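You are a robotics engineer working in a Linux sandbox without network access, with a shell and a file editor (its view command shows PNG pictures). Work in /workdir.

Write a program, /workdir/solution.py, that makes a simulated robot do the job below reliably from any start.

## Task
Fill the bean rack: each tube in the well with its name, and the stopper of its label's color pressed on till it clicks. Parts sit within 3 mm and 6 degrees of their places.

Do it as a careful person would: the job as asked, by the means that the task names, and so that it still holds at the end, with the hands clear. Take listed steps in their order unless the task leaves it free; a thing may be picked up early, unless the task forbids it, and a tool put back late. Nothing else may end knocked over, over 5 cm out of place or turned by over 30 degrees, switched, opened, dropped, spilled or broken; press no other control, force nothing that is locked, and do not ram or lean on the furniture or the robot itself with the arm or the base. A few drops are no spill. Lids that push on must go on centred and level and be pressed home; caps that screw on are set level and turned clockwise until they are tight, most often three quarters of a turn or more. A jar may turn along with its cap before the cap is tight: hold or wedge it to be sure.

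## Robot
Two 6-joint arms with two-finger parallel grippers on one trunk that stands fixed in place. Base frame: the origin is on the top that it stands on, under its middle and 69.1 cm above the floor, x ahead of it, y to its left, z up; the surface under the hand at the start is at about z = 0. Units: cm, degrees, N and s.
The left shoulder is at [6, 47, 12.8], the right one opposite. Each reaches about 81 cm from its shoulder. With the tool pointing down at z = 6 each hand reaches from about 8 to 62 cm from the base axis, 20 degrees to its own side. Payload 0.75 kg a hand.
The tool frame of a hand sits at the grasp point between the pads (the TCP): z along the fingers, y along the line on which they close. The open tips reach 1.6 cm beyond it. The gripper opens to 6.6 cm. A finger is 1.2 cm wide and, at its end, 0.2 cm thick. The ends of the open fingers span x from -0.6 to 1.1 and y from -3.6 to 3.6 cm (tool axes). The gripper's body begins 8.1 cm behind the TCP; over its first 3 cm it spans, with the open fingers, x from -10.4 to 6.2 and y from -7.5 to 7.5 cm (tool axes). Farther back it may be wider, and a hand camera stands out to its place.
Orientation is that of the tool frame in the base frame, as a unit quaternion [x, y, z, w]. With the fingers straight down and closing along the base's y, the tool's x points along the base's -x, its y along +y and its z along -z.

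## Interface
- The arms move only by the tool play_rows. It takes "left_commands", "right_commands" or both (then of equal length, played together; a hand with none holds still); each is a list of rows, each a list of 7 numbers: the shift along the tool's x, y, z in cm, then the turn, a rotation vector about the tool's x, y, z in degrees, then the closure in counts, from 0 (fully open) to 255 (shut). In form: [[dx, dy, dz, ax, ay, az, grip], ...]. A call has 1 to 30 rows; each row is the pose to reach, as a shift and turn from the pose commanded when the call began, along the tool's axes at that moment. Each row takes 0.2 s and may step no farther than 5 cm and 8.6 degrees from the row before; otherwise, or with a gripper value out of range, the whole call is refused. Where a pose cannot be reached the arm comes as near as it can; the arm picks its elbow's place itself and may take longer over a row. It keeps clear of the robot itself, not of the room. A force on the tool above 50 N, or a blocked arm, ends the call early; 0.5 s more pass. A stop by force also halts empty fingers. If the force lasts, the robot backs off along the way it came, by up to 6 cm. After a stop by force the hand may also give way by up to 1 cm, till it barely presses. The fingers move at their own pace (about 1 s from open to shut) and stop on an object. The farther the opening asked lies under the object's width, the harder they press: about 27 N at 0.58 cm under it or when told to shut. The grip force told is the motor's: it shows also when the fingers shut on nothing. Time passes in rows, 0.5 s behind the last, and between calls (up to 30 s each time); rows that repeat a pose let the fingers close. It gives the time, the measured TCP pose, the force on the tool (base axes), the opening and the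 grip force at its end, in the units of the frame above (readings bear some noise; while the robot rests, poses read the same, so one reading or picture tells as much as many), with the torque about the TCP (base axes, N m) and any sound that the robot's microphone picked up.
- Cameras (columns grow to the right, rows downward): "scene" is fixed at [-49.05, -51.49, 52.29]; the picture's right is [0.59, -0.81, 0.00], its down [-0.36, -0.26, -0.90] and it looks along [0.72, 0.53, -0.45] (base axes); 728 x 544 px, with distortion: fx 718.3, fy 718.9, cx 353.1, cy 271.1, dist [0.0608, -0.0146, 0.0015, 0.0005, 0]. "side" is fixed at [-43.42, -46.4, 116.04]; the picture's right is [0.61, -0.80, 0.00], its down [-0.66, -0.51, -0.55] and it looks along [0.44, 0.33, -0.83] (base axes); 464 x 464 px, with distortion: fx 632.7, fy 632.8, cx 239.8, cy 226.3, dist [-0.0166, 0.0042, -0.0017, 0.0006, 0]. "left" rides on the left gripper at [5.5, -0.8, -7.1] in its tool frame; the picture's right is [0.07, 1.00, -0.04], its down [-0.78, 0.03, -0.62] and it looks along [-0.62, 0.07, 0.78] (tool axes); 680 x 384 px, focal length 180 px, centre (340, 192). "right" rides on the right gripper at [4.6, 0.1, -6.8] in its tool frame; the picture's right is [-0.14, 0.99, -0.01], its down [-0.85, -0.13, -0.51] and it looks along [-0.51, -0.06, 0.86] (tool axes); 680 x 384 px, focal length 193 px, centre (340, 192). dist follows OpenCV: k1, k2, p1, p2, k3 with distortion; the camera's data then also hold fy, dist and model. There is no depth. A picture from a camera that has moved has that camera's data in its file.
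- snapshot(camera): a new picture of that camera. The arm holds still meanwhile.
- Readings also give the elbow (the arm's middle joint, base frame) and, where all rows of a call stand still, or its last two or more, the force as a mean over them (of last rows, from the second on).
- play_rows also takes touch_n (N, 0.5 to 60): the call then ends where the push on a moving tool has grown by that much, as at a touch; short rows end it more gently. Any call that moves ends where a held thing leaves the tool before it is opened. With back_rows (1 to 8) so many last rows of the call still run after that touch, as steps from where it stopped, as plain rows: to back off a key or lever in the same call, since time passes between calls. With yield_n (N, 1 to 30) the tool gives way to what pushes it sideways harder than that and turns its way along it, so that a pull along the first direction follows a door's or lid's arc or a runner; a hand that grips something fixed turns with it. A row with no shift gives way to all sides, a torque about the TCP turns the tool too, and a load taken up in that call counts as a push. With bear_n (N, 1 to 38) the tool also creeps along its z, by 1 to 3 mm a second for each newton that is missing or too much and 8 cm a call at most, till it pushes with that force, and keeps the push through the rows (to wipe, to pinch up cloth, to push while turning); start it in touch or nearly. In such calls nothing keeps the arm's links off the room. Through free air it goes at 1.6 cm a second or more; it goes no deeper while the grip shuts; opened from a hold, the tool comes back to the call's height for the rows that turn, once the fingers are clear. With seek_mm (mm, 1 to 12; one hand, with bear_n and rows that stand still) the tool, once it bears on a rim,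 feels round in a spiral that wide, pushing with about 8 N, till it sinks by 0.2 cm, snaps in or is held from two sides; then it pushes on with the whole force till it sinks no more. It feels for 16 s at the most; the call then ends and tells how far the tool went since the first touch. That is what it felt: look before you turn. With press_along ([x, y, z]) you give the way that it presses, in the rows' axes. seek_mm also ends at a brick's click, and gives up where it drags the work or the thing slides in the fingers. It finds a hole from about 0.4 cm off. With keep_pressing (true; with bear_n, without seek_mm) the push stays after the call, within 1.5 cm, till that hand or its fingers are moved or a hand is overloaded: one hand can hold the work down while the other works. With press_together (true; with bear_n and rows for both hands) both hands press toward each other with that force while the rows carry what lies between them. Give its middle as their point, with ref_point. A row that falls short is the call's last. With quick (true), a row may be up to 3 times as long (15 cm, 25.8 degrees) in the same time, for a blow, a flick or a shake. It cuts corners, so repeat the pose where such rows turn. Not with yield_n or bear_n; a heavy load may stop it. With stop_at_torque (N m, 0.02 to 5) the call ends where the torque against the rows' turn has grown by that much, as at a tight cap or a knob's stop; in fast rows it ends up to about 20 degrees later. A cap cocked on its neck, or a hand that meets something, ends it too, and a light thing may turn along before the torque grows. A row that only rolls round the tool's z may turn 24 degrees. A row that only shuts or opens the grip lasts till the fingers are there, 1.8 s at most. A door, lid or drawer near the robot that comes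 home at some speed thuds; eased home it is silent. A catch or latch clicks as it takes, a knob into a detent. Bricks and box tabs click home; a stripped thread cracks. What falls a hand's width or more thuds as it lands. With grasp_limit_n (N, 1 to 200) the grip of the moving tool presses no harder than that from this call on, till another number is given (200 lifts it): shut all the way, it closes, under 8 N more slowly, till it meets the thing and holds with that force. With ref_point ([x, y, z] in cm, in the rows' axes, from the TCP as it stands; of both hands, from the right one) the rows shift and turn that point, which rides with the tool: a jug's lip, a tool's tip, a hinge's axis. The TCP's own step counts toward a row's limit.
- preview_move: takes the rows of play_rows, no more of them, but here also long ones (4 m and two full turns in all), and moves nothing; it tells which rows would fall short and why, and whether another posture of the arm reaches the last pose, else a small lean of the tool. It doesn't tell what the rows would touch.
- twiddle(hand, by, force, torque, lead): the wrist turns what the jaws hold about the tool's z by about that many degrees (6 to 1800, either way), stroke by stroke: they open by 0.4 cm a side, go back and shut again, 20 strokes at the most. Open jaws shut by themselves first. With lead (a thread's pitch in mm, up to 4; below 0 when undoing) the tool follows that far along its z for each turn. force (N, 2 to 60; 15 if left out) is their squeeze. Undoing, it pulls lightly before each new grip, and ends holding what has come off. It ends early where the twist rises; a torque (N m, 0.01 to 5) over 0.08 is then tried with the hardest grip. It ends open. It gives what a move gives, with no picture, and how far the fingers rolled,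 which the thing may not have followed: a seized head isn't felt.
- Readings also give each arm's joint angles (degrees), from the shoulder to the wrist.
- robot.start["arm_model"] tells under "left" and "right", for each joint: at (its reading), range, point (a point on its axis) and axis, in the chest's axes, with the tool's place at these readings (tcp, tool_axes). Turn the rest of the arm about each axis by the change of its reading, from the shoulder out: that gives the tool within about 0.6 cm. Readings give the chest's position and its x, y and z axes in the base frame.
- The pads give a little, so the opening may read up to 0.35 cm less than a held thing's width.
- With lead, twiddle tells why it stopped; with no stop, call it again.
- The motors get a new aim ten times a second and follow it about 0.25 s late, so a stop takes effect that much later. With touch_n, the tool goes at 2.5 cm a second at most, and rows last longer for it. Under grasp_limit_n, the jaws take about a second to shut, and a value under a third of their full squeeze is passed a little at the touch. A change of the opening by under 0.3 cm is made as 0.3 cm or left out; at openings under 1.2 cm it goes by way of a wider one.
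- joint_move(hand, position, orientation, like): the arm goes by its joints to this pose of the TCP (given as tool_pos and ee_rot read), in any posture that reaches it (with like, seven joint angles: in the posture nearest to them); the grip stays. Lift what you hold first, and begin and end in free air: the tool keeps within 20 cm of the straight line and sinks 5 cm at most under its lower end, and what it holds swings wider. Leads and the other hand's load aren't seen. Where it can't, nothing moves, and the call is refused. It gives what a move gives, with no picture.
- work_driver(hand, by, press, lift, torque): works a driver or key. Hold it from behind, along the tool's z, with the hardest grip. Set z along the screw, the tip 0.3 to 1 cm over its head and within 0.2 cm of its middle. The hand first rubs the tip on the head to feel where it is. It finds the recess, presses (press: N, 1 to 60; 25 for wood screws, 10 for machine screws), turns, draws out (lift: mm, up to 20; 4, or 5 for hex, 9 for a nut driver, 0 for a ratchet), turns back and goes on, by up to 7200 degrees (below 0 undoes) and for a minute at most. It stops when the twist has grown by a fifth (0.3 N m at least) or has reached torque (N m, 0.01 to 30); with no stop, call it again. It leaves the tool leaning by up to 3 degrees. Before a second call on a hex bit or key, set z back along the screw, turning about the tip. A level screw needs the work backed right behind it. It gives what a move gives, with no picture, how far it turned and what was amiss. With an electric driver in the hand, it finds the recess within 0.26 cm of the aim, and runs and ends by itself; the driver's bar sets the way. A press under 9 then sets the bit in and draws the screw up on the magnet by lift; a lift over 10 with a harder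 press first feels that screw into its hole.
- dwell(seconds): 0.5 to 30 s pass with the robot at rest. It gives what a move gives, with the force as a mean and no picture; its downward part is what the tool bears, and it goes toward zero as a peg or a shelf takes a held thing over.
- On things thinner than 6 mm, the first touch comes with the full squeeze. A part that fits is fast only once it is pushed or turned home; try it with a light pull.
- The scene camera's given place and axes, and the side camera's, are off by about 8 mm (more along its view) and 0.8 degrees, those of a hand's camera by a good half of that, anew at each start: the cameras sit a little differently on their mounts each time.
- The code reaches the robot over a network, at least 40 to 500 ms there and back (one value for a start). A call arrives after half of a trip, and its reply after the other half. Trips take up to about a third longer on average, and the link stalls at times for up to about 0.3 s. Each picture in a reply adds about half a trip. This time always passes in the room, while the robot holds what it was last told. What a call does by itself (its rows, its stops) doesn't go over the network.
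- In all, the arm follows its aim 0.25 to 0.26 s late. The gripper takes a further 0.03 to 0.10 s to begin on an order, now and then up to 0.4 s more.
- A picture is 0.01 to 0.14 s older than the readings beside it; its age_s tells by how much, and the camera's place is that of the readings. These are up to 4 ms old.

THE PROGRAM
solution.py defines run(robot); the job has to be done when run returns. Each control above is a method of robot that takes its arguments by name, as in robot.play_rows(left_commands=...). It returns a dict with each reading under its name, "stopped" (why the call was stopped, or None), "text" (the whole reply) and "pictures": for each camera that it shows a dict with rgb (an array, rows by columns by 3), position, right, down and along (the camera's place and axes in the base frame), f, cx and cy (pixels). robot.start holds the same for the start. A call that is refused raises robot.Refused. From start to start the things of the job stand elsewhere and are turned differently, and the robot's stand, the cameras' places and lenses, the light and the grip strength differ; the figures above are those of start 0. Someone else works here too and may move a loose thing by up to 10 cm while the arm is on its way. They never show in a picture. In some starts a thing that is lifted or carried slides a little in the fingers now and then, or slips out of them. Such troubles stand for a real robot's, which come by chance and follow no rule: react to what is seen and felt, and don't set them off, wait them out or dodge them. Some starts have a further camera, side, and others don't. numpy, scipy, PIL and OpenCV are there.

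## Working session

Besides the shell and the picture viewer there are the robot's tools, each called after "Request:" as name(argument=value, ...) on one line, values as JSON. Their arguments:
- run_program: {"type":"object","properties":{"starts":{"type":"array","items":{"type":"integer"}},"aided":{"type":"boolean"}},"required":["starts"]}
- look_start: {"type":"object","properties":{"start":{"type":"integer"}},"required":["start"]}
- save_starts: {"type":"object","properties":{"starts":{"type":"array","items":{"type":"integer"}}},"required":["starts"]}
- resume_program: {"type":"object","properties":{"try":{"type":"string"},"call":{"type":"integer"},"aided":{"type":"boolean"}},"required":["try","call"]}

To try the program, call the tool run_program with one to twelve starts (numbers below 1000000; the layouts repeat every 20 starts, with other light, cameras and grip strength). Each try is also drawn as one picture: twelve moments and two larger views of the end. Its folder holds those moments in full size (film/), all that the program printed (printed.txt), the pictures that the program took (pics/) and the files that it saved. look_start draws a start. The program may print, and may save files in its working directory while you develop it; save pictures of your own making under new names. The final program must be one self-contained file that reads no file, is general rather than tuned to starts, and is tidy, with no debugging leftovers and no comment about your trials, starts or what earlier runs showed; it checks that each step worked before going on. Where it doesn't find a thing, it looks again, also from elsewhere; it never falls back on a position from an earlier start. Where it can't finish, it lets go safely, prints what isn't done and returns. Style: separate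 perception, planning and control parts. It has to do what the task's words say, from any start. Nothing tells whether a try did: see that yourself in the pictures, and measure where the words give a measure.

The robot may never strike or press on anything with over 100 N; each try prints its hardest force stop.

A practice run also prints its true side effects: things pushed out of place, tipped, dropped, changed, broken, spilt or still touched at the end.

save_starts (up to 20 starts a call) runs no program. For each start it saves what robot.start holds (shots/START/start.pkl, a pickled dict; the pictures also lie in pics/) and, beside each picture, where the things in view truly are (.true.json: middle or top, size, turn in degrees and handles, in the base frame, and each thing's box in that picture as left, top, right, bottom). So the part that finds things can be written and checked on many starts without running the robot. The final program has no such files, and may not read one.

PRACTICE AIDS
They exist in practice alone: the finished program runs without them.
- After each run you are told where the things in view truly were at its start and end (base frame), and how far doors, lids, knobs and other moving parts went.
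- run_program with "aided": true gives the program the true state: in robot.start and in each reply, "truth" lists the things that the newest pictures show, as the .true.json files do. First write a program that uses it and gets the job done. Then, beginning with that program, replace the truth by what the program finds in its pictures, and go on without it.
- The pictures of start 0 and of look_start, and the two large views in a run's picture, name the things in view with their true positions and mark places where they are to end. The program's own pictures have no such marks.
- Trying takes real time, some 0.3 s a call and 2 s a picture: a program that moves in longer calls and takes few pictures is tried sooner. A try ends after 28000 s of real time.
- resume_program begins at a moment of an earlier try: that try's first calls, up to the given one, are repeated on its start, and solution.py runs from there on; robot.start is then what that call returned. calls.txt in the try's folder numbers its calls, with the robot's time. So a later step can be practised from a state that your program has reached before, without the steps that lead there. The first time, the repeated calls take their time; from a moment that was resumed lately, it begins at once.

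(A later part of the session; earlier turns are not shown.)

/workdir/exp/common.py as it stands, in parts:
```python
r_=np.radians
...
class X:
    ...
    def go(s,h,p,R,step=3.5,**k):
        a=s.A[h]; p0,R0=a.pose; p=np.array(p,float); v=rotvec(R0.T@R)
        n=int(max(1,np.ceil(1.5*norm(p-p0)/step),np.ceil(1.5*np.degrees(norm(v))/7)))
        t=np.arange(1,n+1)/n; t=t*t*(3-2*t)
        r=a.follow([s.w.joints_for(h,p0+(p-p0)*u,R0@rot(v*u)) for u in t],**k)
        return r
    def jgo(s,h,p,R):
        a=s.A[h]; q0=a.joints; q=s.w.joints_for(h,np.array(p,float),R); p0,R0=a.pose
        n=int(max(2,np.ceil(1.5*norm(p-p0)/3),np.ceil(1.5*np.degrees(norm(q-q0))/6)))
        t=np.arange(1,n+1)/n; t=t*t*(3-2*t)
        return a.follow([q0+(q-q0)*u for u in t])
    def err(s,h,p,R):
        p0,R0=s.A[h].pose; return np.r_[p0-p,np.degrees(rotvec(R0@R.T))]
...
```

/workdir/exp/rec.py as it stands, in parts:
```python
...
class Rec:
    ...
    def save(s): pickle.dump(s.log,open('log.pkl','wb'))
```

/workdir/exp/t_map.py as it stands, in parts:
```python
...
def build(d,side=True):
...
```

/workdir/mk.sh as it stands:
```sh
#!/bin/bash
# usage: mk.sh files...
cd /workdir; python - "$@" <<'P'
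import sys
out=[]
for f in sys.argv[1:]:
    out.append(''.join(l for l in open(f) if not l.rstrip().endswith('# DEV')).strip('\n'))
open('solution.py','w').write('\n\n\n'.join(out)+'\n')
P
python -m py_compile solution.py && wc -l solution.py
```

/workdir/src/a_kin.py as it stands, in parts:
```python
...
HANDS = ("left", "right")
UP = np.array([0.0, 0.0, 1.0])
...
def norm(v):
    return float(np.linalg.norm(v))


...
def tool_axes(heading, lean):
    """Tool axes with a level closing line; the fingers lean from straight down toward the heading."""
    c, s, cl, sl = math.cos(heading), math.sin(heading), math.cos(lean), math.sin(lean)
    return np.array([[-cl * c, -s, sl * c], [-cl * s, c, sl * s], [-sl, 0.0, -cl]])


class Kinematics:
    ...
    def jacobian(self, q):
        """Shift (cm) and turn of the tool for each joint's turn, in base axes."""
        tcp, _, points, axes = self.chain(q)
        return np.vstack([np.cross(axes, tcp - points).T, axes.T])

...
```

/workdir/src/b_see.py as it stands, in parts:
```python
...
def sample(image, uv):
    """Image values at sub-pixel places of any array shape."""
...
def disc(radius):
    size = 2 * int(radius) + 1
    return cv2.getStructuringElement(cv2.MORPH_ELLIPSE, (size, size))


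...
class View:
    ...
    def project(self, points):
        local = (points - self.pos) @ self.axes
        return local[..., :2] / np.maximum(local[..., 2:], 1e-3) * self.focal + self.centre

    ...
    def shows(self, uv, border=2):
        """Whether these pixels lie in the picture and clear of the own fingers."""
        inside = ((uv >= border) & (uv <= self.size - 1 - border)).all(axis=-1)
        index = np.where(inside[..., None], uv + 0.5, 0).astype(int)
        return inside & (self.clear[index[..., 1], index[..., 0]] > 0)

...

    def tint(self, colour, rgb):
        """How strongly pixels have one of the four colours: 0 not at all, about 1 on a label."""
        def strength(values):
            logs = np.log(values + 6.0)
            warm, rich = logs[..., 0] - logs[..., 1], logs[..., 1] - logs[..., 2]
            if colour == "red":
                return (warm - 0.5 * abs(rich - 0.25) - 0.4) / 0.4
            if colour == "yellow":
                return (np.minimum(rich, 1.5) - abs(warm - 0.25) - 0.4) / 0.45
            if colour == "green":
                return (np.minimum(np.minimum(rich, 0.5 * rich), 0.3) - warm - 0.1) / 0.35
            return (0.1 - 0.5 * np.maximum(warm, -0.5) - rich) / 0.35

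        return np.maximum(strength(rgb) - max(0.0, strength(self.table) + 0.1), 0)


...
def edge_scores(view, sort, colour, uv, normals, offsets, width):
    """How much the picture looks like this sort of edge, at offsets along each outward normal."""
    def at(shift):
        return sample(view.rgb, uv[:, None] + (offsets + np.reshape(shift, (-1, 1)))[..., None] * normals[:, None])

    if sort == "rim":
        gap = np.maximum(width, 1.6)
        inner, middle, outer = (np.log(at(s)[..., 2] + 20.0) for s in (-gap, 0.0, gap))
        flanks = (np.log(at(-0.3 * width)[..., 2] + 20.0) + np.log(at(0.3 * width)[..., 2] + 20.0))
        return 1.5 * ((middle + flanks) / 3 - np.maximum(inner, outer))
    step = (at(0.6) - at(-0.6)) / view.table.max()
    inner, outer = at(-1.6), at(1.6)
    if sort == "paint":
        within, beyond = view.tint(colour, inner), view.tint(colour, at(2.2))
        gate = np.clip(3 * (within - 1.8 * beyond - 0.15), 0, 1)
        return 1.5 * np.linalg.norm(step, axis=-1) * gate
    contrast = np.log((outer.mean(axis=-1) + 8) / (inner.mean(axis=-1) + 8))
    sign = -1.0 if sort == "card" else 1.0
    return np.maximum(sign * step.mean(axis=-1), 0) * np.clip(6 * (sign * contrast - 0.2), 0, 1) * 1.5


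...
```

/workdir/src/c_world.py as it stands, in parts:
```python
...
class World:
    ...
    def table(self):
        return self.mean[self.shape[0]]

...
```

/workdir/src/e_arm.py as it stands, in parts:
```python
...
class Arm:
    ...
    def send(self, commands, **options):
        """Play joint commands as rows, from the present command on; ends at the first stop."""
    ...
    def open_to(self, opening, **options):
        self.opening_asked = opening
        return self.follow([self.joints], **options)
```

```bash
cd /workdir && cat > exp/e3.py <<'E'
def run(robot):
    robot=Rec(robot)
    try:
        x=X(robot); w=x.w; h='right'; a=x.A[h]; a.open_to(0); D=[]
        for p,hd,ln in (([40,-38,0],10,0),([44,-25,0],30,35),([18,-25,0],100,25),([20,0,0],70,10)):
            R=tool_axes(r_(hd),r_(ln)); p=np.array(p,float)
            x.jgo(h,p+18*UP,R); x.go(h,p+4*UP,R); x.go(h,p+1.3*UP,R,step=1); x.go(h,p+1.3*UP,R)
            c0=a.command.copy(); q0=a.joints; J=a.kinematics.jacobian(q0); P=a.pose
            for F in (0,8,16,24,32,16,0):
                c=c0+J[:3].T@[0,0,-F]/a.STIFFNESS
                r=a.send([(a.command+c)/2,c,c,c]); W=np.r_[r[h+'_mean force'],100*np.array(r[h+'_torque'])]
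                print(F,x.err(h,*P),W[:3],'dq',np.degrees(c-a.joints-c0+q0),'tau',-J.T@W/100,r['stopped'])
                if r['stopped']: break
            x.go(h,p+18*UP,R)
        for i in range(5): print(robot.dwell(seconds=0.5)[h+'_tool_pos'],a.send([a.command])[h+'_tool_pos'])
    finally: robot.save()
E
./mk.sh src/a_kin.py src/b_see.py src/c_world.py src/e_arm.py exp/rec.py exp/common.py exp/e3.py
```

```text
1038 solution.py
```

Request:
run_program(starts=[0], aided=true)

```text
start 0: the program crashed; ended at 39 s after 23 calls; force stops 1, the hardest at 64 N; side effects: none; picture: runs/006_start0/film.png
truly, at the start (base frame, cm): java bean tube middle [44.7, 16.3, 4.6], turned -19.0 degrees; decaf bean tube middle [40.4, 11.3, 4.6], turned -150.0 degrees; kenya bean tube middle [28.0, -27.3, 4.6], turned 161.0 degrees; peru bean tube middle [38.9, -11.9, 4.6], turned 9.0 degrees; blue stopper middle [4.9, -30.0, 1.2], turned -89.0 degrees; yellow stopper middle [35.0, -31.1, 1.2], turned -67.0 degrees; red stopper middle [17.4, 12.4, 1.2], turned -141.0 degrees; green stopper middle [18.1, -11.5, 1.2], turned -56.0 degrees; steel pitcher middle [32.2, 23.3, 6.7], turned -127.0 degrees; bean rack middle [30.7, -5.2, 1.6], turned -103.0 degrees; coffee tin middle [55.3, -14.7, 5.0], turned 172.0 degrees; scrap tray middle [37.7, 41.8, 1.0], turned -126.0 degrees
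truly, at the end (base frame, cm): java bean tube middle [44.7, 16.3, 4.6], turned -19.0 degrees; decaf bean tube middle [40.4, 11.3, 4.6], turned -150.0 degrees; kenya bean tube middle [28.0, -27.3, 4.6], turned 161.0 degrees; peru bean tube middle [38.9, -11.9, 4.6], turned 9.0 degrees; blue stopper middle [4.9, -30.0, 1.2], turned -89.0 degrees; yellow stopper middle [35.0, -31.1, 1.2], turned -67.0 degrees; red stopper middle [17.4, 12.4, 1.2], turned -141.0 degrees; green stopper middle [18.1, -11.5, 1.2], turned -56.0 degrees; coffee tin middle [55.3, -14.7, 5.0], turned 172.0 degrees; bean rack middle [30.7, -5.2, 1.6], turned -103.0 degrees; steel pitcher middle [32.2, 23.3, 6.7], turned -127.0 degrees; scrap tray middle [37.7, 41.8, 1.0], turned -126.0 degrees
0 [0. 0. 0. 0. 0. 0.] [-2.03 -2.09 16.74] dq [0. 0. 0. 0. 0. 0.] tau [ 0.74  5.26  2.52  0.1  -0.84 -0.21] None
8 [-0.01 -0.    0.    0.14 -0.33  0.57] [-3.72 -3.02 22.05] dq [ 0.03  0.81  0.15 -0.07  0.47  0.64] tau [ 0.81  7.01  3.09  0.26 -1.12 -0.11] None
16 [-0.01 -0.   -0.02  0.26 -0.32  0.57] [-2.19 -2.09 30.97] dq [ 0.09  1.4   0.59 -0.21  0.52  0.8 ] tau [ 0.64 10.28  5.76  0.22 -0.83 -0.12] None
24 [-0.01 -0.   -0.02  0.26 -0.32  0.57] [-6.74 -3.55 34.88] dq [ 0.09  2.01  1.05 -0.21  0.52  0.8 ] tau [ 0.74 11.46  5.11  0.24 -1.45 -0.13] None
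32 [-0.01 -0.   -0.04  0.27 -0.44  0.57] [-0.41 -2.01 45.  ] dq [ 0.08  2.65  1.41 -0.18  0.7   0.78] tau [ 0.67 15.42  9.66  0.28 -0.48 -0.02] None
16 [-0.01 -0.   -0.02  0.26 -0.32  0.57] [-5.97 -4.02 31.7 ] dq [ 0.09  1.4   0.59 -0.21  0.52  0.8 ] tau [ 0.93 10.45  4.67  0.29 -1.28 -0.09] None
0 [-0.   -0.01  0.    0.24 -0.09  0.69] [-9.18 -4.34 16.7 ] dq [ 0.13  0.08 -0.13 -0.27  0.2   0.99] tau [ 0.69  4.83 -0.01  0.26 -1.91 -0.03] None
0 [0. 0. 0. 0. 0. 0.] [-33.04 -18.21  32.57] dq [0. 0. 0. 0. 0. 0.] tau [-0.43  9.77 -4.82 -0.04 -2.74 -0.  ] None
8 [ 0.01 -0.   -0.01  0.19  0.69 -0.02] [-26.43 -13.39  35.11] dq [ 0.26  0.69  1.   -5.13  0.63  5.01] tau [-0.85 11.82 -0.81  0.02 -1.07  0.07] None
16 [ 0.02  0.04 -0.01 -0.22  0.95 -0.12] [-21.07 -11.24  39.73] dq [ 0.06  1.37  2.01 -2.05  1.34  1.83] tau [-0.43 14.62  3.   -0.03  0.54 -0.01] None
24 [ 0.04  0.08 -0.03 -0.53  1.13 -0.09] [-16.89  -9.18  42.93] dq [-0.06  2.02  2.94 -0.59  2.27  0.41] tau [-0.27 16.79  6.07 -0.05  1.93 -0.04] None
32 [ 0.05  0.09 -0.04 -0.55  1.62 -0.05] [-12.08  -6.8   46.54] dq [ 0.07  2.7   3.9  -2.62  3.03  2.43] tau [-0.08 19.26  9.59 -0.05  3.52 -0.05] None
Traceback (most recent call last):
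  File "solution.py", line 1033, in run
    r=a.send([(a.command+c)/2,c,c,c]); W=np.r_[r[h+'_mean force'],100*np.array(r[h+'_torque'])]
                                               ~^^^^^^^^^^^^^^^^^
KeyError: 'right_mean force'
```

```bash
cd /workdir && export OPENBLAS_NUM_THREADS=1 && python - <<'E'
s=open('src/b_see.py').read()
s=s.replace('''    def tint(self''','''    def bare_table(self):
        """Pixels that show nothing but the table."""
        logs = np.log(cv2.GaussianBlur(self.rgb, (0, 0), 0.8) + 6) - np.log(self.table + 6).astype(np.float32)
        warm, rich, lit = logs[..., 0] - logs[..., 1], logs[..., 1] - logs[..., 2], logs.mean(axis=-1)
        rough = cv2.morphologyEx(lit, cv2.MORPH_GRADIENT, disc(1))
        alike = (np.hypot(warm / 0.1, rich / 0.16) < 1) & (lit > -0.75) & (lit < 0.45) & (rough < 0.16)
        return cv2.morphologyEx(alike.astype(np.uint8), cv2.MORPH_OPEN, disc(2)) & self.clear

    def tint(self''')
s=s.replace('''        inner, middle, outer = (np.log(at(s)[..., 2] + 20.0) for s in (-gap, 0.0, gap))
        flanks = (np.log(at(-0.3 * width)[..., 2] + 20.0) + np.log(at(0.3 * width)[..., 2] + 20.0))
        return 1.5 * ((middle + flanks) / 3 - np.maximum(inner, outer))
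''','''        inner, outer, *middle = (np.log(at(s) + 20.0) @ [-0.6, 0, 1] for s in (-gap, gap, -0.3 * width, 0.0, 0.3 * width))
        return 2.2 * (np.mean(middle, axis=0) - np.maximum(inner, outer))
''')
open('src/b_see.py','w').write(s)
E
cat > exp/t_carve.py <<'E'
import sys; sys.path.insert(0,'/workdir/exp')
from t_map import *
XS,YS,ZS=np.arange(-12,81.),np.arange(-62,63.),np.arange(0.5,27,1.5)
def carve(w,views):
    grid=np.stack(np.meshgrid(XS,YS,w.table+ZS,indexing='ij'),-1)
    free=np.zeros(grid.shape[:3]); seen=free.copy()
    for v in views:
        uv=v.project(grid); sh=v.shows(uv); seen+=sh; free+=sh*sample(v.bare_table().astype(np.float32),uv)
    solid=free<np.clip(0.2*seen,0.5,1.5)
    for k in range(1,len(ZS)): solid[...,k]&=ndimage.binary_dilation(solid[...,k-1])
    return (solid*(ZS+1.5)).max(-1)
ims=[];ms=[]
for s in (0,25,1,2,4,13):
    w,views,T=build(f'runs/004_start{s}',False)
    hv=[v for v in views if v.name in HANDS]; vs=views[:2]+hv[::2]
    H=carve(w,vs); im=cv2.applyColorMap((H*9).astype(np.uint8),cv2.COLORMAP_JET)[...,::-1]; im=cv2.resize(im,None,fx=4,fy=4,interpolation=0).copy()
    for n,t in T.items():
        c=t['centre']; cv2.circle(im,(int((c[1]+62.5)*4),int((c[0]+12.5)*4)),int(t['size'][1]*2),(255,255,255),1)
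        if n.split()[-1] in('soap','pail','pitcher','tin'):
            i,j=int(c[0]+12.5),int(c[1]+62.5); print('   ',n,t['size'],H[i,j-10:j+11:2])
    ims.append(im)
    if s in(0,25):
        v=max(hv,key=lambda v:v.shows(v.project(np.array(T['steel pitcher']['centre'])),40)/norm(v.pos-T['steel pitcher']['centre']))
        o=v.sharp.copy(); o[v.bare_table()>0]//=np.uint8([3,1,3]); ms.append(o[:300])
save('tmp/g.png',np.vstack([grid(ims,3),np.pad(np.hstack(ms),((0,0),(0,140),(0,0)))]))
E
python exp/t_carve.py | grep -v err | cut -c1-150 | grep -v ^runs
```

```text
  z -0.09 [0.0, 3.3] [24.5   8.82  9.4 ] [24.6, 8.9, 3.4] 9.3 [0.93, 0.62, 0.76, 0.76, 0.74, 0.99, 0.87, 0.91, 0.95]
    steel pitcher [9.3, 9.3, 13.5] [ 0.   0.   0.  14.  17.  17.  15.5 14.   0.   0.   0. ]
    coffee tin [7.0, 7.0, 10.0] [27.5 27.5 27.5 27.5 27.5 27.5 27.5 27.5 27.5 27.5 27.5]
  z -1.08 [-0.9, 2.6] [24.65  8.87  9.56] [24.8, 8.9, 3.5] 9.5 [0.83, 0.57, 0.83, 0.61, 0.45, 0.98, 0.91, 0.95, 0.99]
    steel pitcher [9.3, 9.3, 13.5] [ 0.   0.   0.  26.  20.  21.5 18.5 14.   9.5  0.   0. ]
    white pail [18.4, 17.9, 15.6] [27.5 27.5 27.5 27.5 27.5 27.5 27.5 27.5 27.5 27.5 27.5]
    dish soap [7.8, 5.0, 22.5] [27.5 27.5 27.5 27.5 27.5 27.5 27.5 27.5 27.5 27.5 27.5]
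  z -0.29 [-0.1, 3.0] [24.13  8.69  8.64] [24.2, 8.7, 3.1] 8.5 [0.93, 0.56, 0.6, 0.74, 0.73, 0.97, 0.91, 0.94, 0.94]
    dish soap [7.8, 5.0, 22.5] [ 0.   0.   0.  27.5 27.5 27.5 27.5 27.5  0.   0.   0. ]
  z -0.65 [-0.6, 2.4] [25.81  9.29  8.3 ] [25.9, 9.3, 3.0] 8.2 [0.92, 0.68, 0.74, 0.69, 0.83, 0.98, 0.88, 0.98, 0.96]
    dish soap [7.8, 5.0, 22.5] [27.5 27.5 27.5 27.5 27.5 27.5 27.5 27.5 27.5 27.5 27.5]
    white pail [18.4, 17.9, 15.6] [27.5 27.5 27.5 27.5 27.5 27.5 27.5 27.5 27.5 27.5 27.5]
    coffee tin [7.0, 7.0, 10.0] [27.5 27.5 27.5 27.5 27.5 27.5 27.5 27.5 27.5 27.5 27.5]
  z -0.92 [-0.8, 2.4] [23.85  8.59  8.99] [24.0, 8.6, 3.3] 9.0 [0.85, 0.71, 0.77, 0.72, 0.65, 0.98, 0.91, 0.97, 0.97]
    coffee tin [7.0, 7.0, 10.0] [27.5 27.5 27.5 27.5 27.5 27.5 27.5 27.5 27.5 27.5 27.5]
  z -0.66 [-0.6, 2.7] [25.87  9.31  9.01] [25.9, 9.3, 3.2] 8.9 [0.91, 0.72, 0.67, 0.79, 0.6, 0.97, 0.9, 0.96, 0.98]
    coffee tin [7.0, 7.0, 10.0] [27.5 27.5 27.5 27.5 27.5 27.5 27.5 27.5 27.5 27.5 27.5]
```

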